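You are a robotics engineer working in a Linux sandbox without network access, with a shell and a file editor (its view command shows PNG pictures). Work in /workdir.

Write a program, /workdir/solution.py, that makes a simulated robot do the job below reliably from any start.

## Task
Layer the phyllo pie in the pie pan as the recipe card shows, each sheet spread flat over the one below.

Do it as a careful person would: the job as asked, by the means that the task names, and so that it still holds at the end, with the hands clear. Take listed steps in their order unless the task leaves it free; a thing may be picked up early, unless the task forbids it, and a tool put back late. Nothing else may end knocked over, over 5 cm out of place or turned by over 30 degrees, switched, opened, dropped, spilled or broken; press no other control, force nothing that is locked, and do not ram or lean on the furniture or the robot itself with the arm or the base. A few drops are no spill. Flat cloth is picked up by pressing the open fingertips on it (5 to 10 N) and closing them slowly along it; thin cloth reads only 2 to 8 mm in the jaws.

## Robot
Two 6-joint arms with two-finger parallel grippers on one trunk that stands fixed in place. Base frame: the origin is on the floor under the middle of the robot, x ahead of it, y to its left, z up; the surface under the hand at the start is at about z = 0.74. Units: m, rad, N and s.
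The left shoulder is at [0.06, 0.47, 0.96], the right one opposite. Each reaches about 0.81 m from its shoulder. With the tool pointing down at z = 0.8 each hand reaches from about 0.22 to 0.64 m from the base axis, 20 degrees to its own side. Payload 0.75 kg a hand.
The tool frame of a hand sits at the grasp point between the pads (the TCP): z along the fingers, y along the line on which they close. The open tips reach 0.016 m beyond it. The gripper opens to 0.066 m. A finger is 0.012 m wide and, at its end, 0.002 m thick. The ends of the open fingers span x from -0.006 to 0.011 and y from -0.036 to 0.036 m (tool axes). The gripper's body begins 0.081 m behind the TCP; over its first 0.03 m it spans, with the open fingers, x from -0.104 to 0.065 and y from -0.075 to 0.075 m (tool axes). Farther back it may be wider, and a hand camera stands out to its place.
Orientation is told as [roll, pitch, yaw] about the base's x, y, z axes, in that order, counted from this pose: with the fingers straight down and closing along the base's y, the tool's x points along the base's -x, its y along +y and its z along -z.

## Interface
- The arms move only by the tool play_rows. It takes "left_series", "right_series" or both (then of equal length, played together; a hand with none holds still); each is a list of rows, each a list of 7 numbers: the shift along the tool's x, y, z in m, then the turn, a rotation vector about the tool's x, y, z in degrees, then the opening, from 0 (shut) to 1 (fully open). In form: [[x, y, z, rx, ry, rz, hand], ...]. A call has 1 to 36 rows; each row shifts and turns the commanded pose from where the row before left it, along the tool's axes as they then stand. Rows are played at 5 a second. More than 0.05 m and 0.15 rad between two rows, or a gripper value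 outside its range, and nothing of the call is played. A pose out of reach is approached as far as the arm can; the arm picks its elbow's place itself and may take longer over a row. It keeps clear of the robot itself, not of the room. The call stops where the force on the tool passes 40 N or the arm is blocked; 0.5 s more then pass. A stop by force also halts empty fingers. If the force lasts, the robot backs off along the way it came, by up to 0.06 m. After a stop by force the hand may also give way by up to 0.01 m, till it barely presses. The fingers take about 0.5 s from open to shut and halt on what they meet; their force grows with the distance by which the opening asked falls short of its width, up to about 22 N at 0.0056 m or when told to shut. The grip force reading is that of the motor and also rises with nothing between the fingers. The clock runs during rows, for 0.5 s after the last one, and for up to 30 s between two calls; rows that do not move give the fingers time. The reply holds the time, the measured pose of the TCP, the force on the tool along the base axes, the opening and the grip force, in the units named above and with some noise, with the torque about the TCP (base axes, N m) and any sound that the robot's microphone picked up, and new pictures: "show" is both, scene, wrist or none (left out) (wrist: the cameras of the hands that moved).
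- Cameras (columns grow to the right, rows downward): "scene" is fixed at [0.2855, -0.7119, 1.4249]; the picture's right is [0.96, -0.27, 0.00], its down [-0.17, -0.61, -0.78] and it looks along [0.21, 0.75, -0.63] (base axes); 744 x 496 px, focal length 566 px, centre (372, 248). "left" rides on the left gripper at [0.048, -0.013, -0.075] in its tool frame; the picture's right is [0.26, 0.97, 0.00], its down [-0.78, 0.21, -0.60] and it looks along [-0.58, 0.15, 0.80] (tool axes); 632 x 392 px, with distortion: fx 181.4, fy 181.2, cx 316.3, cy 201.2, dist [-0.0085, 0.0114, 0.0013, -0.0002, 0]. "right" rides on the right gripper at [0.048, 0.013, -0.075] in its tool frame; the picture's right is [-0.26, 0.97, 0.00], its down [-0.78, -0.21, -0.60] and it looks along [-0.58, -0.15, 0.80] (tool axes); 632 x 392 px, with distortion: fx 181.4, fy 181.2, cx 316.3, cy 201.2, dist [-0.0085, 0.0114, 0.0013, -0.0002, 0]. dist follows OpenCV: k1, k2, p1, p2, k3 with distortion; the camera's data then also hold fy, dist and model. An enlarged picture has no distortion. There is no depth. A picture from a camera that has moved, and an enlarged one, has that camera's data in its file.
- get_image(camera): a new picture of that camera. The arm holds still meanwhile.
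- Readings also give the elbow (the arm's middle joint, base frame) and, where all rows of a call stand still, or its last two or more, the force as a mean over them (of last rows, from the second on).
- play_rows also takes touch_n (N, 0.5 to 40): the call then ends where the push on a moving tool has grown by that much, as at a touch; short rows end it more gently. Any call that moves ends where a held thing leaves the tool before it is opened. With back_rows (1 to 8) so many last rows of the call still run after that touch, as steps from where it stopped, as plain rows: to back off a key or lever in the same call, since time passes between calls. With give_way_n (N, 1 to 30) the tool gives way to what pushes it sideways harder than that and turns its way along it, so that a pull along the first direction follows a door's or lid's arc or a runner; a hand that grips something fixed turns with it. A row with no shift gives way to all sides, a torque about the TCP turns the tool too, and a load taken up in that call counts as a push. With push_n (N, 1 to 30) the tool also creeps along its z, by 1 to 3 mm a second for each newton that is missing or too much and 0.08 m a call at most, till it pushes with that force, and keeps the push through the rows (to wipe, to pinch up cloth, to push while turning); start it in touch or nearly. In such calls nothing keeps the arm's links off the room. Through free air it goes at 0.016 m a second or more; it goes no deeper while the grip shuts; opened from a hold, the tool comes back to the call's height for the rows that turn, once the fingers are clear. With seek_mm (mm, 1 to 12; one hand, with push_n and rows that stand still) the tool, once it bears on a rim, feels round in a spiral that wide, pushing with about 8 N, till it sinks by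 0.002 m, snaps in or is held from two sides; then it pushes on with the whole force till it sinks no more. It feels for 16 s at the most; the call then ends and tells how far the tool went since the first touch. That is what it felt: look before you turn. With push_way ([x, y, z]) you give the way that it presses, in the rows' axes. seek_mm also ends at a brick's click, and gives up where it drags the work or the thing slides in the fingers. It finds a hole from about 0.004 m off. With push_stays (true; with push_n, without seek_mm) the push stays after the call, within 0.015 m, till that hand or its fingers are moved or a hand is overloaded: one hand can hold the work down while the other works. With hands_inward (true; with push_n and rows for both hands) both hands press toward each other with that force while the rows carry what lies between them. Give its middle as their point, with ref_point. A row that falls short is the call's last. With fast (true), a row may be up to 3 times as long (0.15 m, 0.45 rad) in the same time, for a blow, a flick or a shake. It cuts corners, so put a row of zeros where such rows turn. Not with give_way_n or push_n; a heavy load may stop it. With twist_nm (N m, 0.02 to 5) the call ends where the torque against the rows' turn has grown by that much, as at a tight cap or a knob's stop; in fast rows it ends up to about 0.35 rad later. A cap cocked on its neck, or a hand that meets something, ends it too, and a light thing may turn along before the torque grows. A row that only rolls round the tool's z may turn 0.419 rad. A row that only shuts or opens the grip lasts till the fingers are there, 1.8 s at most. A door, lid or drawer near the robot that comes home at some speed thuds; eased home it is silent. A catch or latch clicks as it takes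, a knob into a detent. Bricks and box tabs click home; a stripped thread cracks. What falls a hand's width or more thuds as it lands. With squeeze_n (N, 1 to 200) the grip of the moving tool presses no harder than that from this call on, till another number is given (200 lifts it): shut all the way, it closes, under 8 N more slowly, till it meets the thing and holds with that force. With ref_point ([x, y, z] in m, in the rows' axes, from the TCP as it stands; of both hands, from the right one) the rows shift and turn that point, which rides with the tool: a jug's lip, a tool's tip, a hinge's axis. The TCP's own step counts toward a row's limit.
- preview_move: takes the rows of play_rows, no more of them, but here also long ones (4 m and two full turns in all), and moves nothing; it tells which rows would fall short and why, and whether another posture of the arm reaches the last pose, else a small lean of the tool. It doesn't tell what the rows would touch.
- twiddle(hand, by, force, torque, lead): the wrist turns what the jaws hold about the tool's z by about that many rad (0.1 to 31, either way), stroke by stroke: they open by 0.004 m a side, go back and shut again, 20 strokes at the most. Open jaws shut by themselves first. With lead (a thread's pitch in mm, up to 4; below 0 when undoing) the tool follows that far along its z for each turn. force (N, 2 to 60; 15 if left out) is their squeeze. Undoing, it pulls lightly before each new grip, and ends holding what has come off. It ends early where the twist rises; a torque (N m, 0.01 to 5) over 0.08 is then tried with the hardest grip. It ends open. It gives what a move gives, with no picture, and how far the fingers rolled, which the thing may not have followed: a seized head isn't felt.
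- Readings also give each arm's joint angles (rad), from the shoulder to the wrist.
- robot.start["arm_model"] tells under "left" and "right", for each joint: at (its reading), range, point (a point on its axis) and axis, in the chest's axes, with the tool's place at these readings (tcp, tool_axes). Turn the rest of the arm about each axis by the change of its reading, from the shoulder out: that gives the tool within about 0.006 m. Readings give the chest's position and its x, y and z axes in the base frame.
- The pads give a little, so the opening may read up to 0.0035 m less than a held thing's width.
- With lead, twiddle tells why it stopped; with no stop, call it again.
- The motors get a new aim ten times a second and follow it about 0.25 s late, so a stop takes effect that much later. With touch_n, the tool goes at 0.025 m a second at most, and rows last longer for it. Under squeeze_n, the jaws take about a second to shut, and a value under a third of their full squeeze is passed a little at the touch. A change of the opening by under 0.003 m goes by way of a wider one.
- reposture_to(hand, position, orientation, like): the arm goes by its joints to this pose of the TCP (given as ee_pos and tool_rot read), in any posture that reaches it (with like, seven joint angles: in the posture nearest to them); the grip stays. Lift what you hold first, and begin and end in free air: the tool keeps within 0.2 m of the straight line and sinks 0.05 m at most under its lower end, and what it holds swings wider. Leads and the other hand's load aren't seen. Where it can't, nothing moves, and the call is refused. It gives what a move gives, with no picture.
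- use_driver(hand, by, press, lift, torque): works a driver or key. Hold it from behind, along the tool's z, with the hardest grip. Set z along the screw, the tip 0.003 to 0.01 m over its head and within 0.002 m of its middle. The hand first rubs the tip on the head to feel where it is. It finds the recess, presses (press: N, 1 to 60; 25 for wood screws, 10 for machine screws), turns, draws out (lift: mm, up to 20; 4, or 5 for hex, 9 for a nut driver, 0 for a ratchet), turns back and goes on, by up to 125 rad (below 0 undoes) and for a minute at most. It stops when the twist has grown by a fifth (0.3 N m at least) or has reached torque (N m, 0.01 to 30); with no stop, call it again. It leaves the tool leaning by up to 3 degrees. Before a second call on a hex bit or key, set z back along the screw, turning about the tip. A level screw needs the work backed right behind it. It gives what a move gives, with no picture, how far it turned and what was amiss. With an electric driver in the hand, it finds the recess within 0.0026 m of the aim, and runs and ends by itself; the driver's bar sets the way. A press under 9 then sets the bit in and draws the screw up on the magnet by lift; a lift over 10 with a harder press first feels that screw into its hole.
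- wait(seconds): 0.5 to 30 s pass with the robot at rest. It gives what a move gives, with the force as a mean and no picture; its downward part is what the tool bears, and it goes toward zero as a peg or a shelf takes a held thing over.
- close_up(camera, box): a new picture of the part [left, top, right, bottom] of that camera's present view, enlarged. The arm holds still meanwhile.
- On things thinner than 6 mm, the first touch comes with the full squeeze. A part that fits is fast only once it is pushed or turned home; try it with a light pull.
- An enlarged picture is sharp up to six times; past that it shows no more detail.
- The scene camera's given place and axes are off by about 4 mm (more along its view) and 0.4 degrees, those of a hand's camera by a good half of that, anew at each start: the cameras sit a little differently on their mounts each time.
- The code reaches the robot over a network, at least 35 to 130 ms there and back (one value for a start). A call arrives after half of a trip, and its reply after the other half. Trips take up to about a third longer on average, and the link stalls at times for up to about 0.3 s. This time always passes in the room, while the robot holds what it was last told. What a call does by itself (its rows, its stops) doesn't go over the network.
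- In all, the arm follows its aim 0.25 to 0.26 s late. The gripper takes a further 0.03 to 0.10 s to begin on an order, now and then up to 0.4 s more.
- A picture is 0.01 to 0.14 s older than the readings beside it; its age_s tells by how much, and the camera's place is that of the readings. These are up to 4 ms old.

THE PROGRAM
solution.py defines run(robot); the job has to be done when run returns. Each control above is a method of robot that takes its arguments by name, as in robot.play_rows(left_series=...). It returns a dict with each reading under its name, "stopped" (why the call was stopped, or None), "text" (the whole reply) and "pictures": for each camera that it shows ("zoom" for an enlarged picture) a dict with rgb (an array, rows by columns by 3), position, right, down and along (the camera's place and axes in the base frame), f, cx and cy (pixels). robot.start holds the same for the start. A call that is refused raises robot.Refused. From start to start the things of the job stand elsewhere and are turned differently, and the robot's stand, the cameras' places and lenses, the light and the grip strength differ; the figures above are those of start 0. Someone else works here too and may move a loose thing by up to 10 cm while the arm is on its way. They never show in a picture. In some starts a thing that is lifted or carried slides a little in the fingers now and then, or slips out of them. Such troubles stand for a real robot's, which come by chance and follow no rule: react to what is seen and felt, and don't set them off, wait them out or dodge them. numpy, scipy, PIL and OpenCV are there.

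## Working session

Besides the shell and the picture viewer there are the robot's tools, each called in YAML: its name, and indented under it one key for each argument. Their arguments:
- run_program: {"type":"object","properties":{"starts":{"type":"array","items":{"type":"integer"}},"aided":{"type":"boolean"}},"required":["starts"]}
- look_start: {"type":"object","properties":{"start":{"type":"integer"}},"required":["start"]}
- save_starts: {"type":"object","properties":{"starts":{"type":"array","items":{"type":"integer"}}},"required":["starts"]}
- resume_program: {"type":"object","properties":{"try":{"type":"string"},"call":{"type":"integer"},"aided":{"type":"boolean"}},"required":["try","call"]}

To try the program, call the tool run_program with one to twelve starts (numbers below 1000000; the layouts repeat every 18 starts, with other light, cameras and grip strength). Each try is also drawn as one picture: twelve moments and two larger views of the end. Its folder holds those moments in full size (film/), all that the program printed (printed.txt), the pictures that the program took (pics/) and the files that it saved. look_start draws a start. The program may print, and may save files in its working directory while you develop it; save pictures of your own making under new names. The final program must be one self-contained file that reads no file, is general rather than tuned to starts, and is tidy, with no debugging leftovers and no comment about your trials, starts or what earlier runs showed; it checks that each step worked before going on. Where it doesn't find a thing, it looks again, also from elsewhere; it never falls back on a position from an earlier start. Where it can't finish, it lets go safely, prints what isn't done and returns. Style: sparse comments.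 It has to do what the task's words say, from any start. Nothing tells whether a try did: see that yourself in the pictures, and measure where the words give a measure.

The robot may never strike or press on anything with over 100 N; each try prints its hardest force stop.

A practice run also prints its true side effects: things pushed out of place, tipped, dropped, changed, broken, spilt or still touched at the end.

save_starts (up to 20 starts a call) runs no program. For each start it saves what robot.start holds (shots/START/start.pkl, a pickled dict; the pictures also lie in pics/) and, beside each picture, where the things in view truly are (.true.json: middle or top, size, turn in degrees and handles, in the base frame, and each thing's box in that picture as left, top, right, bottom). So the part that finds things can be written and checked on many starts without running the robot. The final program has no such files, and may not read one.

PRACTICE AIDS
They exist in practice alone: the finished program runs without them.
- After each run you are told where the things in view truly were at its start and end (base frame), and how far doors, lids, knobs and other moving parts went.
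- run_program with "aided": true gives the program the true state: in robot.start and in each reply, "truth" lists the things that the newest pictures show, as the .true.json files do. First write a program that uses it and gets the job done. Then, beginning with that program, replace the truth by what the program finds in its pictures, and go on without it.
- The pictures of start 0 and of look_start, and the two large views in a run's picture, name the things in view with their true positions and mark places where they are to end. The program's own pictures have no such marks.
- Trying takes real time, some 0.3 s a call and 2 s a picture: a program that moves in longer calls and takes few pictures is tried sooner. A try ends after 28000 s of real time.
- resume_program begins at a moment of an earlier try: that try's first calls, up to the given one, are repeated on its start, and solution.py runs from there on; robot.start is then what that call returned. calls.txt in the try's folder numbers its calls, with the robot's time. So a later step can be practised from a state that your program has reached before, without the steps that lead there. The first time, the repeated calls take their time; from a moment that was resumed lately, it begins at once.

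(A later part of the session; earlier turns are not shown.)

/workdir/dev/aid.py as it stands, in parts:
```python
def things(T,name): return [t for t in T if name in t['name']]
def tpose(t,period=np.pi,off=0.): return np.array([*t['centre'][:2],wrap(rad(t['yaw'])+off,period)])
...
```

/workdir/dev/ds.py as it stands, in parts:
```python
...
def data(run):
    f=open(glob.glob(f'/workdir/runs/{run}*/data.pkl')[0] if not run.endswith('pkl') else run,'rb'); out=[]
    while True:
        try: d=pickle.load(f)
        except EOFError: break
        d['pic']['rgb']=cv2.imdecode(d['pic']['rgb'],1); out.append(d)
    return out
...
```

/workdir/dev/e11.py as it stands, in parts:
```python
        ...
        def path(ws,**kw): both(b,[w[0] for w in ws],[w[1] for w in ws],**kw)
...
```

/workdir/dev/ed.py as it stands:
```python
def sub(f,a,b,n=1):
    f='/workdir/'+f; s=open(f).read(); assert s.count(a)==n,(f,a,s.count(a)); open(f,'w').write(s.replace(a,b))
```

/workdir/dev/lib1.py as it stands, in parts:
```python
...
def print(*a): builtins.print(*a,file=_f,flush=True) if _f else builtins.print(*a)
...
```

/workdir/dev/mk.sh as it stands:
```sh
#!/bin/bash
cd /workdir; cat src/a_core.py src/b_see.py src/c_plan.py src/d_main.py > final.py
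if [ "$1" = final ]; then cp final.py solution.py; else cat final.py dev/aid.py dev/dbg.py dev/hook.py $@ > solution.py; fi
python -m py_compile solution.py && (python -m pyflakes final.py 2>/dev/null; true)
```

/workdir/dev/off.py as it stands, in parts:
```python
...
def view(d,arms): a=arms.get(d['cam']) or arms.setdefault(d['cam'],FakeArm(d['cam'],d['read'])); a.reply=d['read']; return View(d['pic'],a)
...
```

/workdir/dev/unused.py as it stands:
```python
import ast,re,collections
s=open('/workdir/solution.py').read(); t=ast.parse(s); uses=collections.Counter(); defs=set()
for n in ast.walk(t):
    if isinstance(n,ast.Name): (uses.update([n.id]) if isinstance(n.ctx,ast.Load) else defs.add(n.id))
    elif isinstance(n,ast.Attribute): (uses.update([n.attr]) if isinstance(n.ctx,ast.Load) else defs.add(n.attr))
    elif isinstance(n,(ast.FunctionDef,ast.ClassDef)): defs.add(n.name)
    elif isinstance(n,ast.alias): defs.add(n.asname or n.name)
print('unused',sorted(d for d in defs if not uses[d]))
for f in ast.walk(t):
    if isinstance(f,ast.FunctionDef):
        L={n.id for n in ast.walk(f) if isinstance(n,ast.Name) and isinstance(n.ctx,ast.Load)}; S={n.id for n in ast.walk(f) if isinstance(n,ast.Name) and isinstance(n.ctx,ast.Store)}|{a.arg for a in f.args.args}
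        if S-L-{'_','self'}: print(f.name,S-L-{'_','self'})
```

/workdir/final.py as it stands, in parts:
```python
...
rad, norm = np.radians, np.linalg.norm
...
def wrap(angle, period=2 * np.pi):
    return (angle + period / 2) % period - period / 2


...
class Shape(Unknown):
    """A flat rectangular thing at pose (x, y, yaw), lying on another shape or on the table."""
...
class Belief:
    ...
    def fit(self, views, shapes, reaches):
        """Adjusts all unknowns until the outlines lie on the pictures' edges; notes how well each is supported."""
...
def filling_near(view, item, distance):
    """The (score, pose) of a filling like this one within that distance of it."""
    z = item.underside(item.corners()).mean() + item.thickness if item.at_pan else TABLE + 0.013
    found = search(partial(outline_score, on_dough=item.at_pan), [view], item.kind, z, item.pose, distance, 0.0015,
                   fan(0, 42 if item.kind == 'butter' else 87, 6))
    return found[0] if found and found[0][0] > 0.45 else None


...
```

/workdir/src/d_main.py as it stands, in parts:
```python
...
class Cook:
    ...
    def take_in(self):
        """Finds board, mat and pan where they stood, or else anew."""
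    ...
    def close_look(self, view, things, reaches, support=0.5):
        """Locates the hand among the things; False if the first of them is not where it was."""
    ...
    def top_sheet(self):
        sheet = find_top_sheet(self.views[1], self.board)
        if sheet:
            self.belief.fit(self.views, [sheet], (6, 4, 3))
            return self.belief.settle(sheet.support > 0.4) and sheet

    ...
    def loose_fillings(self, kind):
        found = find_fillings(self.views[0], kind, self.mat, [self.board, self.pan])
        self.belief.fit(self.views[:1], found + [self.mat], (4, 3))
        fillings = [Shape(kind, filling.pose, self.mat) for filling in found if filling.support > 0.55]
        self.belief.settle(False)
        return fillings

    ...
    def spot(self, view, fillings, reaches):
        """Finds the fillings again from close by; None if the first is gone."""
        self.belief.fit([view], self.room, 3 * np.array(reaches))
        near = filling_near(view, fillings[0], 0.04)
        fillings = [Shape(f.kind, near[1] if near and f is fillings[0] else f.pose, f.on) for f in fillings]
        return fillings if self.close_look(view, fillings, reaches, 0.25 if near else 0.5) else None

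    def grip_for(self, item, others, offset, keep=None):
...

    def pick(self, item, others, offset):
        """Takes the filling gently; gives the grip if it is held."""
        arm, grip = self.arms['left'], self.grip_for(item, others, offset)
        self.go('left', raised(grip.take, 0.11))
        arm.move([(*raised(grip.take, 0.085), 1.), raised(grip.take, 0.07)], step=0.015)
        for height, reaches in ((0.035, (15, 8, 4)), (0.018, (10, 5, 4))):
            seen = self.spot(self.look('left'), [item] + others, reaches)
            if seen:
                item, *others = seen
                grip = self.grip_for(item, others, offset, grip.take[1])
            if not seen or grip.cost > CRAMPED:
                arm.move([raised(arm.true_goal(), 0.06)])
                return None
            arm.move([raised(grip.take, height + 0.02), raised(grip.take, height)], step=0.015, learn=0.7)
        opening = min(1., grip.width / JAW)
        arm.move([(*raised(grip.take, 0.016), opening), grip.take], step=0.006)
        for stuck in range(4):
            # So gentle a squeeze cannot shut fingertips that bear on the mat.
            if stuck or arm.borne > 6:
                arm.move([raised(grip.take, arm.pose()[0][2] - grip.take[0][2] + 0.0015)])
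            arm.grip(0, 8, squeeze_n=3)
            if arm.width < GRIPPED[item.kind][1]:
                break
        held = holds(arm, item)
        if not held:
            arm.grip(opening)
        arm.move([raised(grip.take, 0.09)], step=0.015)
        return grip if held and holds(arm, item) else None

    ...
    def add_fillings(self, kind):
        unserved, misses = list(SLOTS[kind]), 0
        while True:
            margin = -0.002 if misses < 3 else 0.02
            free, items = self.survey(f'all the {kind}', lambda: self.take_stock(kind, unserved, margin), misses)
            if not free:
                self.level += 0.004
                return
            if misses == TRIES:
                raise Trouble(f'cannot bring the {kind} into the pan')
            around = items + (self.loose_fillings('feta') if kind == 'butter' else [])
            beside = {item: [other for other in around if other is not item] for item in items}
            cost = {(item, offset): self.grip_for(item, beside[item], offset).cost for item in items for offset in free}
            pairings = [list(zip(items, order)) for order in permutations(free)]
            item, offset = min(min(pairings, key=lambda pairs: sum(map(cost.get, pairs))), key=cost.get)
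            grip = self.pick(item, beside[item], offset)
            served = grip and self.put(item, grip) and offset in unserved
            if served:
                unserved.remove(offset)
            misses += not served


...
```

```bash
cd /workdir && cut -c1-260 dev/r1.py
```

```text
# replay of the seeing part: python dev/r1.py 'overrides' runs...
exec(open('/workdir/dev/dr.py').read().split("if __name__")[0])
exec(open('/workdir/src/d_main.py').read())
import multiprocessing as mp
PANLOOK=False; QUIET=False; VERB=False
exec(sys.argv[1])
def near(T,x):
    c=[t for t in things(T,{'mat':'filling board','board':'dough board'}.get(x.kind,x.kind)) if 'centre' in t]
    return min(c,key=lambda t:norm(np.array(t['centre'][:2])-x.pose[:2])) if c else None
def one(run):
    D=data(run); n=int(run.split('start')[1]); c=Cook(types.SimpleNamespace(start=D[0]['read'])); arms=c.arms; i=0; out=[]; msg=[]; sup=[]; DR=drags(run); t0=time.time(); sheet=None; looks=[]
    while i<len(D):
        d=D[i]
        if 'survey' in d['tag']:
            T=world(D,i,n); c.views=[view(D[i],arms),view(D[i+1],arms)]; i+=2; old=c.room; first=True; F=sheet=None
            if not c.take_in(): msg.append(d['tag']+' NO ROOM'); continue
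            if old and old is not c.room: msg.append(d['tag']+' ANEW')
            rel=(local(c.board.pose,place(c.pan.pose,(0,0)))-local(tboard(T),place(tpan(T),(0,0))))[:2]*1e3
            sup.append([*(s.support for s in c.room),*rel,*(c.pan.pose-tpan(T))[:2]*1e3])
            if norm(rel)>8: msg.append('%s rel %s'%(d['tag'],rel))
            continue
        if 'drag' in d['tag']:
            P=[x for x in D if x['tag']==d['tag']]; i+=len(P); dr=DR.pop(0); rec=dr['rec']; arm=arms[dr['plan'].side]; flip=dr['plan'].flip
            if len(P)!=len(rec) or len(P)<6 or any(rec[k]['K'] is None for k in(0,4,5)) or not sheet: continue
            ts=tsheet(near(T,sheet)); off=place(sheet.pose,CORNER)-place(ts,CORNER)
            arm.reply=P[0]['read']; p0,R0=arm.pose(); off=R0.T@(rec[0]['K'][0]+off-p0)
            extra=GRIPLOOK(c,sheet,P[0],rec[0]['K'],arm,ts) if 'GRIPLOOK' in globals() else ()
            arm.reply=P[4]['read']; p,R=arm.pose(); e=local(tpan(T),rec[4]['K'][0])-local(c.pan.pose,p+R@off)
            h=lambda R:heading(R[:,2],-flip*R[:,1]); K=rec[0]['K']; dd=K[2]-K[3]; y0=np.arctan2(dd[1],dd[0])+np.pi/2+sheet.pose[2]-ts[2]
            K=local(tpan(T),rec[5]['K']); M=np.array([CORNER*(1,1),CORNER*(1,-1),-CORNER,CORNER*(-1,1)]); Q=K[:,:2]-K[:,:2].mean(0); y1=np.arctan2((M[:,0]*Q[:,1]-M[:,1]*Q[:,0]).sum(),(M*Q).sum())
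            out.append((n,dr['i'],SIDE[arm.side],flip,*e*1e3,np.degrees(y1-(h(R)-h(R0)+y0-c.pan.pose[2])),*extra)); continue
        i+=1
        if 'close' not in d['tag'] or not c.room: continue
        v=view(d,arms); p,R=v.arm.pose(); before=v.arm.error(*v.arm.reading())
        if v.arm.width<0.01:
            sheet=c.top_sheet()
            if not sheet: msg.append(d['tag']+' no sheet')
            if not PANLOOK: continue
            ok=c.close_look(v,[c.pan],(20,10,5,4),0.25); k,s='p',c.pan.support
        elif abs(R[2,1])<0.4 and p[1]>c.pan.pose[1]+0.08:
            F=F or sum((c.loose_fillings(k) for k in ('butter','feta')),[])
            if not F: continue
            F.sort(key=lambda f:norm(f.pose[:2]-p[:2]))
            if norm(F[0].pose[:2]-p[:2])>0.05: continue
            ok=c.spot(v,F,(15,8,4) if first else (10,5,4)); F=ok or F; k,s='f' if first else 'g',F[0].support*bool(ok); first=False
            if not ok and min(norm(np.array(t['centre'][:2])-F[0].pose[:2]) for t in things(d['truth'],F[0].kind)+[dict(centre=(9,9))] if 'centre' in t)>0.03: continue
        elif sheet:
            ok=c.close_look(v,[sheet],(30,15,8,4) if first else (12,6,4)); k,s='s' if first else 't',sheet.support; first=False
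        else: continue
        ch=v.arm.error(*v.arm.reading())-before
        looks.append((k,s,np.degrees(norm(v.value[:3])),norm(v.value[3:])*1e3,np.degrees(norm(ch[:3])),norm(ch[3:])*1e3))
        if not ok or s<(0.4 if k=='p' else 0.6): msg.append('%s %s %.2f %s'%(d['tag'],k,s,'' if ok else 'BAD'))
    return run,out,msg,sup,looks,time.time()-t0
if __name__=='__main__':
    runs=[r.split('/')[-1] for a in sys.argv[2:] for r in sorted(glob.glob('/workdir/runs/'+a+'*'))]
    with mp.Pool(2) as p: R=p.map(one,runs,1)
    pickle.dump(R,open('/tmp/r1.pkl','wb'))
    for r in R:
        if r[2] and (VERB or any('BAD' in m or 'survey' in m for m in r[2])) and not QUIET: print(r[0],'; '.join(r[2]))
    X=np.array([x for r in R for x in r[1] if abs(x[5])<50])
    if VERB: print(X)
    print(len(X),'drags: x y z yaw median',np.median(X[:,4:],0),'std',X[:,4:].std(0),'mad',1.48*np.median(abs(X[:,4:]-np.median(X[:,4:],0)),0),'time',np.mean([r[5] for r in R]).round())
    np.set_printoptions(precision=2); S=np.array([x for r in R for x in r[3]]); print('sup pct0,5,50',*np.percentile(S[:,:3],[0,5,50],0),'rel,abs',S[:,3:].mean(0),S[:,3:].std(0))
    for k in 'pstfg':
        L=np.array([x[1:] for r in R for x in r[4] if x[0]==k])
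        if len(L): print(k,len(L),'sup',np.percentile(L[:,0],[0,10,50]),'rest,change med',np.median(L[:,1:],0),'max',L[:,1:].max(0))
```

```bash
cd /workdir && export OMP_NUM_THREADS=1 OPENBLAS_NUM_THREADS=1; cat > dev/r3.py <<'E'
# replay of the close looks at fillings: python dev/r3.py out runs...
exec(open('/workdir/dev/off.py').read()); exec(open('/workdir/src/d_main.py').read())
import multiprocessing as mp,glob,pickle,copy
def old_spot(self,view,fillings,reaches):
    self.belief.fit([view], self.room, 3 * np.array(reaches))
    near = filling_near(view, fillings[0], 0.04)
    fillings = [Shape(f.kind, near[1] if near and f is fillings[0] else f.pose, f.on) for f in fillings]
    return fillings if self.close_look(view, fillings, reaches, 0.25 if near else 0.5) else None
def one(run):
    D=data(run); c=Cook(types.SimpleNamespace(start=D[0]['read'])); arms=c.arms; i=0; out=[]; sheet=None
    while i<len(D):
        d=D[i]
        if 'survey' in d['tag']:
            c.views=[view(D[i],arms),view(D[i+1],arms)]; i+=2; first=True; F=sheet=None; c.take_in(); continue
        i+=1
        if 'close' not in d['tag'] or not c.room: continue
        v=view(d,arms); p,R=v.arm.pose()
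        if v.arm.width<0.01: continue
        if abs(R[2,1])<0.4 and p[1]>c.pan.pose[1]+0.08:
            F=F or sum((c.loose_fillings(k) for k in ('butter','feta')),[])
            if not F: continue
            F.sort(key=lambda f:norm(f.pose[:2]-p[:2]))
            if norm(F[0].pose[:2]-p[:2])>0.05: continue
            re=(15,8,4) if first else (10,5,4); TT=[t for t in things(d['truth'],F[0].kind) if 'centre' in t]; res=[]
            t=min(TT,key=lambda t:norm(np.array(t['centre'][:2])-F[0].pose[:2])) if TT else None
            c2,v2,F2=copy.deepcopy((c,v,F))
            for ok in(old_spot(c2,v2,F2,re),Cook.spot(c,v,F,re)):
                if not ok or not t: res.append(ok and (ok[0].support,0,0)); continue
                b=tpose(t,off=np.pi/2); a=ok[0].pose; res.append((ok[0].support,norm(a[:2]-b[:2])*1e3,abs(np.degrees(wrap(a[2]-b[2],np.pi/2 if F[0].kind=='butter' else np.pi)))))
            out.append((run,d['tag'],F[0].kind,first,t and norm(np.array(t['centre'][:2])-F[0].pose[:2])*1e3,*res)); F=ok or F; first=False
        elif R[2,1]**2>0.16:
            sheet=sheet or c.top_sheet()
            if sheet: c.close_look(v,[sheet],(30,15,8,4) if first else (12,6,4)); first=False
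    return out
if __name__=='__main__':
    runs=[r.split('/')[-1] for a in sys.argv[1:] for r in sorted(glob.glob('/workdir/runs/'+a+'*'))]
    with mp.Pool(2) as p: R=sum(p.map(one,runs,1),[])
    pickle.dump(R,open('/tmp/r3.pkl','wb')); f=lambda r:r and '%.2f %2.0fmm %2.0fdeg'%r
    for r in R:
        a,b=r[-2:]
        if not a or not b or min(a[0],b[0])<0.5 or max(a[1],b[1])>12 or max(a[2],b[2])>10: print(r[0],r[1],r[2],'12'[not r[3]],'off %s'%(r[4] and round(r[4])),'| old',f(a),'| new',f(b))
    for j in(-2,-1): M=np.array([r[j] for r in R if r[j]]); print(len(R),len(M),np.percentile(M,(5,50,95),axis=0).T.round(2).tolist())
E
python - <<'E'
import sys; sys.path.insert(0,'dev')
from ed import sub
sub('src/d_main.py','''        """Finds the fillings again from close by; None if the first is gone."""
        self.belief.fit([view], self.room, 3 * np.array(reaches))
        near = filling_near(view, fillings[0], 0.04)
        fillings = [Shape(f.kind, near[1] if near and f is fillings[0] else f.pose, f.on) for f in fillings]
        return fillings if self.close_look(view, fillings, reaches, 0.25 if near else 0.5) else None
''','''        """Finds the fillings again from close by, the first where it was or near there; None if it is gone."""
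        def shapes(pose):
            return [Shape(f.kind, pose if f is fillings[0] else f.pose, f.on) for f in fillings]

        def support(pose):
            return self.belief.fit([view], shapes(pose) + self.room, reaches)[0, 0]

        self.belief.fit([view], self.room, 3 * np.array(reaches))
        pose, near = fillings[0].pose, filling_near(view, fillings[0], 0.04)
        found = shapes(max(near[1], pose, key=support) if near else pose)
        return found if self.close_look(view, found, reaches, 0.25 if near else 0.5) else None
''')
E
time timeout 560 python dev/r3.py 073 071 057
```

```text
073_start218 28close feta 2 off 2 | old 0.34 21mm 88deg | new 0.83  0mm  0deg
073_start218 32close feta 2 off 2 | old 0.37 21mm 89deg | new 0.77  1mm  0deg
073_start218 36close feta 2 off 2 | old 0.29 23mm 88deg | new 0.85  1mm  0deg
073_start218 40close feta 2 off 2 | old 0.38 21mm 88deg | new 0.83  1mm  0deg
073_start218 44close feta 2 off 2 | old 0.34 20mm 88deg | new 0.85  2mm  0deg
071_start36 24close feta 2 off 51 | old None | new None
071_start41 13close butter 2 off 11 | old 0.87 12mm  0deg | new 0.89 12mm  0deg
071_start41 27close feta 1 off 7 | old 0.66 16mm  1deg | new 0.85  7mm  1deg
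071_start41 28close feta 2 off 7 | old 0.60 20mm  1deg | new 0.89  7mm  1deg
071_start53 13close butter 2 off 1 | old 0.42  1mm  4deg | new 0.49  2mm  3deg
057_start165 13close butter 2 off 7 | old 0.51 14mm  0deg | new 0.87  7mm  0deg
057_start165 28close feta 2 off 6 | old 0.47 24mm  0deg | new 0.87  5mm  0deg
057_start189 08close butter 1 off 21 | old 0.56 26mm  0deg | new 0.58 24mm  0deg
057_start189 09close butter 2 off 60 | old None | new None
057_start194 28close feta 2 off 99 | old None | new None
057_start196 13close butter 2 off 66 | old None | new None
057_start196 17close butter 2 off 12 | old 0.73 12mm  0deg | new 0.73 12mm  0deg
057_start196 27close feta 1 off 18 | old 0.89 16mm  0deg | new 0.91 16mm  0deg
057_start196 28close feta 2 off 16 | old 0.91 16mm  0deg | new 0.91 16mm  0deg
212 208 [[0.54, 0.84, 0.91], [1.47, 5.33, 15.07], [0.03, 0.49, 1.56]]
212 208 [[0.64, 0.85, 0.91], [1.35, 4.88, 9.72], [0.03, 0.4, 1.34]]
real	3m23.092s
user	6m18.815s
sys	0m2.606s
```

```bash
cd /workdir && ls runs/072_start213/film | tail -4; python - <<'E'
import cv2,numpy as np,glob,json
out=[]
for n in(213,214,222,223):
    f=sorted(glob.glob('runs/072_start%d/pics/*_left.png'%n))[-1]; im=cv2.imread(f)[0:170,190:460]; a=cv2.resize(im,(405,255),interpolation=cv2.INTER_CUBIC)
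    f=sorted(glob.glob('runs/072_start%d/film/*'%n)); f=[x for x in f if x.endswith(('png','jpg'))][-1]; im=cv2.imread(f); h,w=im.shape[:2]; b=cv2.resize(im[h//2-110:h//2+110,w//2-175:w//2+175],(405,255),interpolation=cv2.INTER_CUBIC)
    out.append(np.vstack([a,b]))
cv2.imwrite('/tmp/m.png',np.hstack(out))
E
```

```text
08_161s.png
09_191s.png
10_227s.png
11_260s.png
```

View /tmp/m.png

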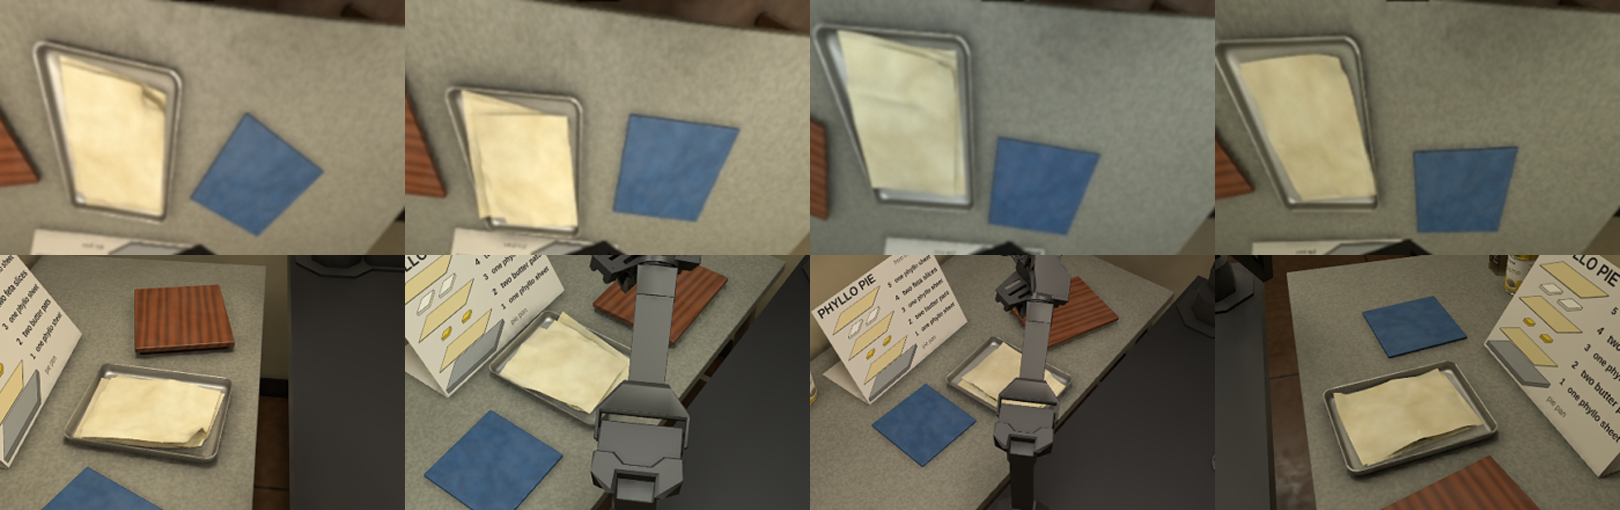

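```bash
cd /workdir && python - <<'E'
import sys; sys.path.insert(0,'dev')
from ed import sub
sub('src/d_main.py',"def pick(self, item, others, offset):","def pick(self, item, others, offset, misses):")
sub('src/d_main.py',"for height, reaches in ((0.035, (15, 8, 4)), (0.018, (10, 5, 4))):","for height, reaches in ((0.035 + 0.005 * misses, (15, 8, 4)), (0.018, (10, 5, 4))):")
sub('src/d_main.py',"grip = self.pick(item, beside[item], offset)","grip = self.pick(item, beside[item], offset, misses)")
E
dev/mk.sh final; awk 'length>120{print FILENAME": "FNR": "$0}' src/*.py; python dev/unused.py; mkdir -p dev/old/src_074 && cp src/*.py dev/old/src_074/; md5sum solution.py
```

```text
unused ['_', 'run']
26e3e587d1de264cb9eead84223f972c  solution.py
```

run_program:
  starts: [224,225,226,227,228,229,230,231,232,233,234,236]

```text
start 224: the program ran to its end; ended at 239 s after 143 calls; force stops 0; side effects: none; picture: runs/074_start224/film.png
truly, at the start (base frame, m): half phyllo sheet middle [0.522, -0.358, 0.77], its own corners [[0.407, -0.262, 0.763], [0.397, -0.44, 0.763], [0.639, -0.454, 0.77], [0.649, -0.276, 0.77]], 100% lying open; half phyllo sheet middle [0.524, -0.323, 0.77], its own corners [[0.41, -0.228, 0.762], [0.399, -0.405, 0.763], [0.641, -0.419, 0.771], [0.651, -0.241, 0.77]], 100% lying open; half phyllo sheet middle [0.526, -0.288, 0.77], its own corners [[0.411, -0.193, 0.762], [0.401, -0.37, 0.764], [0.643, -0.384, 0.771], [0.653, -0.206, 0.77]], 100% lying open; butter pat middle [0.358, 0.191, 0.75], turned -44.0 degrees; butter pat middle [0.405, 0.131, 0.753], turned -3.0 degrees; feta slice middle [0.404, 0.354, 0.75], turned 81.0 degrees; feta slice middle [0.526, 0.308, 0.753], turned -128.0 degrees; pie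 pan middle [0.506, -0.039, 0.752], turned -92.0 degrees; filling board middle [0.469, 0.234, 0.744], turned -81.0 degrees; dough board middle [0.544, -0.324, 0.755], turned -93.0 degrees
truly, at the end (base frame, m): half phyllo sheet middle [0.503, -0.046, 0.754], its own corners [[0.386, 0.045, 0.746], [0.381, -0.132, 0.745], [0.622, -0.136, 0.744], [0.625, 0.04, 0.744]], 100% lying open; half phyllo sheet middle [0.499, -0.049, 0.747], its own corners [[0.386, 0.049, 0.746], [0.373, -0.129, 0.745], [0.612, -0.147, 0.745], [0.625, 0.03, 0.744]], 100% lying open; half phyllo sheet middle [0.5, -0.047, 0.744], its own corners [[0.381, 0.046, 0.745], [0.376, -0.132, 0.744], [0.619, -0.139, 0.744], [0.624, 0.039, 0.744]], 100% lying open; pie pan middle [0.506, -0.039, 0.752], turned -92.0 degrees
The pie is layered.

start 225: the program ran to its end; ended at 289 s after 164 calls; force stops 0; side effects: none; picture: runs/074_start225/film.png
truly, at the start (base frame, m): half phyllo sheet middle [0.419, -0.274, 0.77], its own corners [[0.321, -0.162, 0.763], [0.283, -0.336, 0.763], [0.519, -0.387, 0.77], [0.557, -0.213, 0.77]], 100% lying open; half phyllo sheet middle [0.427, -0.24, 0.77], its own corners [[0.328, -0.128, 0.762], [0.29, -0.302, 0.763], [0.527, -0.353, 0.771], [0.564, -0.179, 0.77]], 100% lying open; half phyllo sheet middle [0.434, -0.206, 0.77], its own corners [[0.336, -0.094, 0.762], [0.298, -0.267, 0.764], [0.534, -0.319, 0.771], [0.572, -0.145, 0.77]], 100% lying open; butter pat middle [0.422, 0.287, 0.753], turned 123.0 degrees; butter pat middle [0.341, 0.454, 0.749], turned 131.0 degrees; feta slice middle [0.561, 0.405, 0.75], turned 12.0 degrees; feta slice middle [0.541, 0.29, 0.753], turned 178.0 degrees; pie pan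 middle [0.492, 0.047, 0.752], turned -89.0 degrees; filling board middle [0.45, 0.359, 0.744], turned -75.0 degrees; dough board middle [0.446, -0.244, 0.755], turned -102.0 degrees
truly, at the end (base frame, m): half phyllo sheet middle [0.495, 0.053, 0.756], its own corners [[0.373, 0.131, 0.78], [0.379, -0.041, 0.748], [0.62, -0.03, 0.744], [0.611, 0.146, 0.744]], 100% lying open; half phyllo sheet middle [0.49, 0.045, 0.749], its own corners [[0.382, 0.129, 0.775], [0.373, -0.044, 0.748], [0.608, -0.044, 0.745], [0.607, 0.133, 0.746]], 99% lying open; half phyllo sheet middle [0.496, 0.043, 0.745], its own corners [[0.382, 0.121, 0.773], [0.377, -0.05, 0.748], [0.62, -0.041, 0.744], [0.613, 0.135, 0.744]], 100% lying open; pie pan middle [0.493, 0.047, 0.752], turned -89.0 degrees
The pie is layered.

start 226: the program ran to its end; ended at 270 s after 161 calls; force stops 0; side effects: none; picture: runs/074_start226/film.png
truly, at the start (base frame, m): half phyllo sheet middle [0.472, -0.262, 0.77], its own corners [[0.387, -0.138, 0.763], [0.33, -0.307, 0.763], [0.558, -0.385, 0.77], [0.616, -0.217, 0.77]], 100% lying open; half phyllo sheet middle [0.484, -0.229, 0.77], its own corners [[0.399, -0.106, 0.762], [0.341, -0.274, 0.763], [0.57, -0.352, 0.771], [0.627, -0.184, 0.77]], 100% lying open; half phyllo sheet middle [0.495, -0.195, 0.77], its own corners [[0.41, -0.072, 0.762], [0.352, -0.241, 0.764], [0.581, -0.319, 0.771], [0.639, -0.151, 0.77]], 100% lying open; butter pat middle [0.449, 0.283, 0.753], turned -161.0 degrees; butter pat middle [0.602, 0.287, 0.745], turned -123.0 degrees; feta slice middle [0.561, 0.392, 0.751], turned 132.0 degrees; feta slice middle [0.371, 0.487, 0.75], turned -51.0 degrees; pie pan middle [0.534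, 0.085, 0.752], turned -97.0 degrees; filling board middle [0.441, 0.361, 0.744], turned -90.0 degrees; dough board middle [0.503, -0.235, 0.755], turned -109.0 degrees
truly, at the end (base frame, m): half phyllo sheet middle [0.536, 0.089, 0.756], its own corners [[0.42, 0.184, 0.758], [0.412, 0.008, 0.744], [0.65, -0.006, 0.745], [0.662, 0.17, 0.748]], 100% lying open; half phyllo sheet middle [0.537, 0.094, 0.748], its own corners [[0.422, 0.184, 0.757], [0.417, 0.007, 0.745], [0.654, 0.003, 0.745], [0.656, 0.179, 0.754]], 100% lying open; half phyllo sheet middle [0.542, 0.086, 0.744], its own corners [[0.425, 0.177, 0.755], [0.417, 0.001, 0.744], [0.66, -0.007, 0.744], [0.666, 0.171, 0.744]], 100% lying open; pie pan middle [0.534, 0.085, 0.752], turned -97.0 degrees
The pie is layered.

start 227: the program ran to its end; ended at 272 s after 160 calls; force stops 0; side effects: none; picture: runs/074_start227/film.png
truly, at the start (base frame, m): half phyllo sheet middle [0.527, -0.33, 0.77], its own corners [[0.388, -0.275, 0.763], [0.433, -0.447, 0.763], [0.667, -0.385, 0.77], [0.622, -0.213, 0.77]], 100% lying open; half phyllo sheet middle [0.518, -0.297, 0.77], its own corners [[0.379, -0.241, 0.762], [0.424, -0.413, 0.763], [0.658, -0.352, 0.771], [0.613, -0.179, 0.77]], 100% lying open; half phyllo sheet middle [0.509, -0.263, 0.77], its own corners [[0.37, -0.207, 0.762], [0.415, -0.379, 0.764], [0.649, -0.318, 0.771], [0.604, -0.146, 0.77]], 100% lying open; butter pat middle [0.554, 0.422, 0.745], turned 11.0 degrees; butter pat middle [0.571, 0.327, 0.753], turned 43.0 degrees; feta slice middle [0.344, 0.305, 0.745], turned -21.0 degrees; feta slice middle [0.44, 0.23, 0.753], turned 20.0 degrees; pie pan middle [0.472, 0.032, 0.752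], turned -88.0 degrees; filling board middle [0.5, 0.27, 0.744], turned -90.0 degrees; dough board middle [0.538, -0.291, 0.755], turned -75.0 degrees
truly, at the end (base frame, m): half phyllo sheet middle [0.468, 0.04, 0.754], its own corners [[0.341, 0.108, 0.773], [0.362, -0.064, 0.744], [0.598, -0.032, 0.744], [0.573, 0.144, 0.747]], 100% lying open; half phyllo sheet middle [0.465, 0.027, 0.748], its own corners [[0.353, 0.119, 0.763], [0.344, -0.057, 0.745], [0.581, -0.065, 0.753], [0.587, 0.111, 0.744]], 100% lying open; half phyllo sheet middle [0.47, 0.02, 0.745], its own corners [[0.358, 0.119, 0.752], [0.34, -0.058, 0.744], [0.581, -0.072, 0.764], [0.599, 0.097, 0.744]], 100% lying open; pie pan middle [0.471, 0.034, 0.752], turned -88.0 degrees
The pie is layered.

start 228: the program ran to its end; ended at 256 s after 144 calls; force stops 0; side effects: none; picture: runs/074_start228/film.png
truly, at the start (base frame, m): half phyllo sheet middle [0.41, -0.205, 0.77], its own corners [[0.315, -0.09, 0.763], [0.271, -0.262, 0.763], [0.505, -0.322, 0.77], [0.549, -0.149, 0.77]], 100% lying open; half phyllo sheet middle [0.418, -0.172, 0.77], its own corners [[0.324, -0.056, 0.762], [0.279, -0.228, 0.763], [0.514, -0.288, 0.771], [0.558, -0.115, 0.77]], 100% lying open; half phyllo sheet middle [0.427, -0.138, 0.77], its own corners [[0.332, -0.022, 0.762], [0.288, -0.194, 0.764], [0.522, -0.254, 0.771], [0.566, -0.081, 0.77]], 100% lying open; butter pat middle [0.361, 0.54, 0.753], turned -16.0 degrees; butter pat middle [0.265, 0.289, 0.745], turned -98.0 degrees; feta slice middle [0.438, 0.556, 0.753], turned 153.0 degrees; feta slice middle [0.423, 0.345, 0.751], turned -144.0 degrees; pie pan middle [0.4, 0.123, 0.752], turned 90.0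 degrees; filling board middle [0.398, 0.458, 0.744], turned -76.0 degrees; dough board middle [0.438, -0.176, 0.755], turned -104.0 degrees; recipe card middle [0.726, 0.161, 0.873], turned -84.0 degrees
truly, at the end (base frame, m): half phyllo sheet middle [0.399, 0.124, 0.754], its own corners [[0.277, 0.21, 0.762], [0.281, 0.034, 0.744], [0.522, 0.039, 0.744], [0.518, 0.215, 0.746]], 100% lying open; half phyllo sheet middle [0.404, 0.135, 0.748], its own corners [[0.277, 0.206, 0.761], [0.298, 0.033, 0.745], [0.531, 0.059, 0.744], [0.513, 0.231, 0.758]], 100% lying open; half phyllo sheet middle [0.402, 0.124, 0.745], its own corners [[0.278, 0.203, 0.759], [0.286, 0.028, 0.744], [0.528, 0.042, 0.744], [0.519, 0.219, 0.744]], 100% lying open; pie pan middle [0.4, 0.123, 0.752], turned 90.0 degrees
The pie is layered.

start 229: the program ran to its end; ended at 245 s after 142 calls; force stops 0; side effects: none; picture: runs/074_start229/film.png
truly, at the start (base frame, m): half phyllo sheet middle [0.479, -0.186, 0.77], its own corners [[0.339, -0.133, 0.763], [0.387, -0.304, 0.763], [0.62, -0.239, 0.77], [0.572, -0.067, 0.77]], 100% lying open; half phyllo sheet middle [0.47, -0.152, 0.77], its own corners [[0.33, -0.099, 0.762], [0.378, -0.27, 0.763], [0.611, -0.205, 0.771], [0.562, -0.033, 0.77]], 100% lying open; half phyllo sheet middle [0.46, -0.118, 0.77], its own corners [[0.32, -0.065, 0.762], [0.368, -0.237, 0.764], [0.601, -0.171, 0.771], [0.553, 0.0, 0.77]], 100% lying open; butter pat middle [0.391, 0.333, 0.753], turned -59.0 degrees; butter pat middle [0.378, 0.539, 0.749], turned 2.0 degrees; feta slice middle [0.311, 0.43, 0.753], turned 143.0 degrees; feta slice middle [0.435, 0.435, 0.753], turned -124.0 degrees; pie pan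 middle [0.45, 0.163, 0.752], turned -94.0 degrees; dough board middle [0.489, -0.147, 0.755], turned -74.0 degrees; filling board middle [0.372, 0.422, 0.744], turned -91.0 degrees; recipe card middle [0.76, 0.082, 0.873], turned -92.0 degrees
truly, at the end (base frame, m): half phyllo sheet middle [0.459, 0.16, 0.755], its own corners [[0.346, 0.255, 0.763], [0.335, 0.08, 0.745], [0.573, 0.064, 0.745], [0.584, 0.241, 0.744]], 100% lying open; half phyllo sheet middle [0.457, 0.15, 0.748], its own corners [[0.354, 0.253, 0.76], [0.325, 0.081, 0.744], [0.562, 0.046, 0.756], [0.589, 0.219, 0.745]], 100% lying open; half phyllo sheet middle [0.462, 0.156, 0.744], its own corners [[0.352, 0.252, 0.759], [0.333, 0.078, 0.744], [0.575, 0.056, 0.744], [0.591, 0.234, 0.744]], 100% lying open; pie pan middle [0.45, 0.163, 0.752], turned -94.0 degrees
The pie is layered.

start 230: the program ran to its end; ended at 245 s after 142 calls; force stops 0; side effects: none; picture: runs/074_start230/film.png
truly, at the start (base frame, m): half phyllo sheet middle [0.446, -0.266, 0.77], its own corners [[0.336, -0.164, 0.763], [0.317, -0.341, 0.763], [0.557, -0.368, 0.77], [0.577, -0.191, 0.77]], 100% lying open; half phyllo sheet middle [0.45, -0.231, 0.77], its own corners [[0.34, -0.13, 0.762], [0.321, -0.306, 0.763], [0.561, -0.333, 0.771], [0.58, -0.156, 0.77]], 100% lying open; half phyllo sheet middle [0.454, -0.196, 0.77], its own corners [[0.344, -0.095, 0.762], [0.324, -0.272, 0.764], [0.565, -0.298, 0.771], [0.584, -0.121, 0.77]], 100% lying open; butter pat middle [0.394, 0.444, 0.745], turned 80.0 degrees; butter pat middle [0.581, 0.396, 0.753], turned 77.0 degrees; feta slice middle [0.667, 0.373, 0.752], turned 24.0 degrees; feta slice middle [0.436, 0.303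, 0.75], turned -120.0 degrees; pie pan middle [0.509, 0.073, 0.752], turned -98.0 degrees; dough board middle [0.47, -0.233, 0.755], turned -96.0 degrees; filling board middle [0.56, 0.367, 0.744], turned -81.0 degrees
truly, at the end (base frame, m): half phyllo sheet middle [0.51, 0.074, 0.755], its own corners [[0.403, 0.179, 0.752], [0.378, 0.004, 0.746], [0.616, -0.031, 0.744], [0.641, 0.145, 0.744]], 100% lying open; half phyllo sheet middle [0.504, 0.072, 0.748], its own corners [[0.401, 0.179, 0.752], [0.371, 0.004, 0.745], [0.607, -0.036, 0.745], [0.636, 0.14, 0.745]], 100% lying open; half phyllo sheet middle [0.509, 0.077, 0.744], its own corners [[0.399, 0.178, 0.752], [0.379, 0.002, 0.744], [0.62, -0.024, 0.744], [0.64, 0.152, 0.744]], 100% lying open; pie pan middle [0.509, 0.073, 0.752], turned -98.0 degrees
The pie is layered.

start 231: the program ran to its end; ended at 273 s after 146 calls; force stops 0; side effects: none; picture: runs/074_start231/film.png
truly, at the start (base frame, m): half phyllo sheet middle [0.429, -0.299, 0.77], its own corners [[0.291, -0.24, 0.763], [0.333, -0.413, 0.763], [0.568, -0.357, 0.77], [0.526, -0.184, 0.77]], 100% lying open; half phyllo sheet middle [0.421, -0.265, 0.77], its own corners [[0.284, -0.206, 0.762], [0.324, -0.379, 0.763], [0.56, -0.323, 0.771], [0.518, -0.15, 0.77]], 100% lying open; half phyllo sheet middle [0.413, -0.231, 0.77], its own corners [[0.275, -0.172, 0.762], [0.316, -0.345, 0.764], [0.552, -0.289, 0.771], [0.51, -0.116, 0.77]], 100% lying open; butter pat middle [0.603, 0.35, 0.751], turned 75.0 degrees; butter pat middle [0.307, 0.343, 0.745], turned -123.0 degrees; feta slice middle [0.409, 0.363, 0.753], turned 157.0 degrees; feta slice middle [0.528, 0.264, 0.753], turned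 94.0 degrees; pie pan middle [0.444, 0.071, 0.752], turned -94.0 degrees; dough board middle [0.44, -0.26, 0.755], turned -77.0 degrees; filling board middle [0.489, 0.357, 0.744], turned -115.0 degrees
truly, at the end (base frame, m): half phyllo sheet middle [0.429, 0.063, 0.756], its own corners [[0.33, 0.163, 0.784], [0.297, -0.002, 0.758], [0.532, -0.043, 0.754], [0.563, 0.128, 0.745]], 100% lying open; half phyllo sheet middle [0.437, 0.076, 0.75], its own corners [[0.328, 0.163, 0.779], [0.308, 0.002, 0.75], [0.547, -0.025, 0.744], [0.566, 0.152, 0.745]], 100% lying open; half phyllo sheet middle [0.452, 0.074, 0.744], its own corners [[0.332, 0.164, 0.75], [0.329, -0.013, 0.744], [0.572, -0.016, 0.744], [0.574, 0.162, 0.744]], 100% lying open; pie pan middle [0.444, 0.071, 0.752], turned -94.0 degrees
The pie is layered.

start 232: the program ran to its end; ended at 281 s after 160 calls; force stops 0; side effects: none; picture: runs/074_start232/film.png
truly, at the start (base frame, m): half phyllo sheet middle [0.414, -0.272, 0.77], its own corners [[0.293, -0.184, 0.763], [0.294, -0.362, 0.763], [0.536, -0.361, 0.77], [0.535, -0.183, 0.77]], 100% lying open; half phyllo sheet middle [0.414, -0.237, 0.77], its own corners [[0.294, -0.149, 0.762], [0.294, -0.327, 0.763], [0.536, -0.326, 0.771], [0.535, -0.148, 0.77]], 100% lying open; half phyllo sheet middle [0.414, -0.202, 0.77], its own corners [[0.293, -0.114, 0.762], [0.294, -0.292, 0.764], [0.535, -0.291, 0.771], [0.535, -0.113, 0.77]], 100% lying open; butter pat middle [0.307, 0.503, 0.745], turned -55.0 degrees; butter pat middle [0.599, 0.248, 0.745], turned 128.0 degrees; feta slice middle [0.449, 0.488, 0.751], turned -121.0 degrees; feta slice middle [0.312, 0.26, 0.75], turned -107.0 degrees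; pie pan middle [0.483, 0.081, 0.752], turned -88.0 degrees; filling board middle [0.45, 0.37, 0.744], turned -90.0 degrees; dough board middle [0.434, -0.237, 0.755], turned -90.0 degrees; recipe card middle [0.745, 0.089, 0.873], turned -90.0 degrees
truly, at the end (base frame, m): half phyllo sheet middle [0.491, 0.092, 0.756], its own corners [[0.365, 0.164, 0.773], [0.381, -0.007, 0.748], [0.619, 0.015, 0.745], [0.603, 0.191, 0.744]], 100% lying open; half phyllo sheet middle [0.486, 0.081, 0.749], its own corners [[0.365, 0.166, 0.766], [0.367, -0.008, 0.747], [0.605, -0.009, 0.744], [0.607, 0.169, 0.748]], 100% lying open; half phyllo sheet middle [0.491, 0.083, 0.745], its own corners [[0.367, 0.158, 0.762], [0.378, -0.015, 0.744], [0.62, 0.006, 0.744], [0.603, 0.182, 0.744]], 100% lying open; pie pan middle [0.483, 0.081, 0.752], turned -88.0 degrees
The pie is layered.

start 233: the program ran to its end; ended at 245 s after 143 calls; force stops 0; side effects: none; picture: runs/074_start233/film.png
truly, at the start (base frame, m): half phyllo sheet middle [0.418, -0.413, 0.77], its own corners [[0.307, -0.313, 0.763], [0.289, -0.49, 0.763], [0.53, -0.514, 0.77], [0.548, -0.337, 0.77]], 100% lying open; half phyllo sheet middle [0.422, -0.379, 0.77], its own corners [[0.311, -0.278, 0.762], [0.293, -0.455, 0.763], [0.533, -0.48, 0.771], [0.551, -0.302, 0.77]], 100% lying open; half phyllo sheet middle [0.425, -0.344, 0.77], its own corners [[0.315, -0.243, 0.762], [0.296, -0.42, 0.764], [0.537, -0.445, 0.771], [0.555, -0.268, 0.77]], 100% lying open; butter pat middle [0.504, 0.109, 0.749], turned 24.0 degrees; butter pat middle [0.353, 0.167, 0.745], turned -41.0 degrees; feta slice middle [0.483, 0.372, 0.75], turned 106.0 degrees; feta slice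 middle [0.616, 0.34, 0.75], turned -137.0 degrees; pie pan middle [0.412, -0.073, 0.752], turned -96.0 degrees; dough board middle [0.442, -0.381, 0.755], turned -96.0 degrees; filling board middle [0.519, 0.228, 0.744], turned -103.0 degrees; recipe card middle [0.774, -0.138, 0.873], turned -77.0 degrees
truly, at the end (base frame, m): half phyllo sheet middle [0.414, -0.069, 0.756], its own corners [[0.295, 0.02, 0.766], [0.293, -0.156, 0.745], [0.533, -0.158, 0.745], [0.534, 0.019, 0.747]], 100% lying open; half phyllo sheet middle [0.417, -0.074, 0.748], its own corners [[0.302, 0.018, 0.761], [0.294, -0.156, 0.744], [0.532, -0.168, 0.745], [0.539, 0.01, 0.746]], 100% lying open; half phyllo sheet middle [0.421, -0.077, 0.745], its own corners [[0.309, 0.021, 0.755], [0.291, -0.152, 0.744], [0.533, -0.177, 0.744], [0.551, 0.0, 0.744]], 100% lying open; pie pan middle [0.412, -0.073, 0.752], turned -96.0 degrees
The pie is layered.

start 234: the program ran to its end; ended at 274 s after 161 calls; force stops 0; side effects: none; picture: runs/074_start234/film.png
truly, at the start (base frame, m): half phyllo sheet middle [0.427, -0.329, 0.77], its own corners [[0.341, -0.206, 0.763], [0.284, -0.375, 0.763], [0.514, -0.452, 0.77], [0.57, -0.283, 0.77]], 100% lying open; half phyllo sheet middle [0.438, -0.296, 0.77], its own corners [[0.352, -0.173, 0.762], [0.295, -0.342, 0.763], [0.525, -0.419, 0.771], [0.581, -0.25, 0.77]], 100% lying open; half phyllo sheet middle [0.449, -0.263, 0.77], its own corners [[0.363, -0.14, 0.762], [0.306, -0.309, 0.764], [0.536, -0.385, 0.771], [0.592, -0.217, 0.77]], 100% lying open; butter pat middle [0.549, 0.219, 0.753], turned -139.0 degrees; butter pat middle [0.591, 0.323, 0.749], turned 65.0 degrees; feta slice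 middle [0.331, 0.189, 0.745], turned 46.0 degrees; feta slice middle [0.307, 0.293, 0.745], turned -49.0 degrees; pie pan middle [0.462, -0.002, 0.752], turned -89.0 degrees; dough board middle [0.457, -0.302, 0.755], turned -109.0 degrees; filling board middle [0.48, 0.272, 0.744], turned -65.0 degrees
truly, at the end (base frame, m): half phyllo sheet middle [0.457, -0.002, 0.756], its own corners [[0.338, 0.087, 0.764], [0.336, -0.089, 0.744], [0.577, -0.091, 0.748], [0.577, 0.085, 0.745]], 100% lying open; half phyllo sheet middle [0.46, -0.004, 0.748], its own corners [[0.342, 0.082, 0.763], [0.341, -0.092, 0.744], [0.579, -0.093, 0.748], [0.579, 0.085, 0.745]], 100% lying open; half phyllo sheet middle [0.471, 0.001, 0.744], its own corners [[0.345, 0.075, 0.757], [0.359, -0.1, 0.744], [0.601, -0.075, 0.746], [0.583, 0.102, 0.744]], 100% lying open; pie pan middle [0.461, -0.001, 0.752], turned -89.0 degrees
The pie is layered.

start 236: the program ran to its end; ended at 272 s after 165 calls; force stops 0; side effects: none; picture: runs/074_start236/film.png
truly, at the start (base frame, m): half phyllo sheet middle [0.453, -0.386, 0.77], its own corners [[0.371, -0.26, 0.763], [0.309, -0.427, 0.763], [0.535, -0.512, 0.77], [0.598, -0.345, 0.77]], 100% lying open; half phyllo sheet middle [0.465, -0.353, 0.77], its own corners [[0.384, -0.228, 0.762], [0.321, -0.394, 0.763], [0.548, -0.479, 0.771], [0.61, -0.312, 0.77]], 100% lying open; half phyllo sheet middle [0.477, -0.32, 0.77], its own corners [[0.396, -0.195, 0.762], [0.333, -0.361, 0.764], [0.56, -0.446, 0.771], [0.622, -0.28, 0.77]], 100% lying open; butter pat middle [0.304, 0.285, 0.745], turned 121.0 degrees; butter pat middle [0.556, 0.135, 0.753], turned 13.0 degrees; feta slice middle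 [0.357, 0.146, 0.751], turned -82.0 degrees; feta slice middle [0.428, 0.342, 0.75], turned -125.0 degrees; pie pan middle [0.455, -0.034, 0.752], turned -90.0 degrees; filling board middle [0.489, 0.208, 0.744], turned -97.0 degrees; dough board middle [0.484, -0.36, 0.755], turned -111.0 degrees
truly, at the end (base frame, m): half phyllo sheet middle [0.454, -0.042, 0.756], its own corners [[0.343, 0.056, 0.765], [0.329, -0.12, 0.746], [0.567, -0.14, 0.754], [0.58, 0.036, 0.745]], 100% lying open; half phyllo sheet middle [0.455, -0.043, 0.748], its own corners [[0.356, 0.058, 0.77], [0.326, -0.114, 0.746], [0.56, -0.142, 0.758], [0.585, 0.028, 0.745]], 100% lying open; half phyllo sheet middle [0.462, -0.036, 0.744], its own corners [[0.343, 0.056, 0.744], [0.338, -0.121, 0.744], [0.581, -0.128, 0.744], [0.586, 0.05, 0.744]], 100% lying open; pie pan middle [0.455, -0.034, 0.752], turned -90.0 degrees
The pie is layered.
```

```bash
cd /workdir; md5sum solution.py; wc solution.py; ls runs | tail -15; for s in 225 226 227 232 234 236; do echo == $s; cat runs/074_start$s/printed.txt; wc -l runs/074_start$s/calls.txt; done; ls runs/074_start225 runs/074_start225/film
```

```text
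26e3e587d1de264cb9eead84223f972c  solution.py
 1200  7457 58410 solution.py
072_start222
072_start223
073_start218
074_start224
074_start225
074_start226
074_start227
074_start228
074_start229
074_start230
074_start231
074_start232
074_start233
074_start234
074_start236
== 225
The pie is layered.
164 runs/074_start225/calls.txt
== 226
The pie is layered.
161 runs/074_start226/calls.txt
== 227
The pie is layered.
160 runs/074_start227/calls.txt
== 232
The pie is layered.
160 runs/074_start232/calls.txt
== 234
The pie is layered.
161 runs/074_start234/calls.txt
== 236
The pie is layered.
165 runs/074_start236/calls.txt
runs/074_start225:
calls.txt
film
film.png
pics
printed.txt
solution.py

runs/074_start225/film:
00_0s.png
01_17s.png
02_40s.png
03_57s.png
04_76s.png
05_94s.png
06_123s.png
07_145s.png
08_172s.png
09_202s.png
10_256s.png
11_289s.png
```

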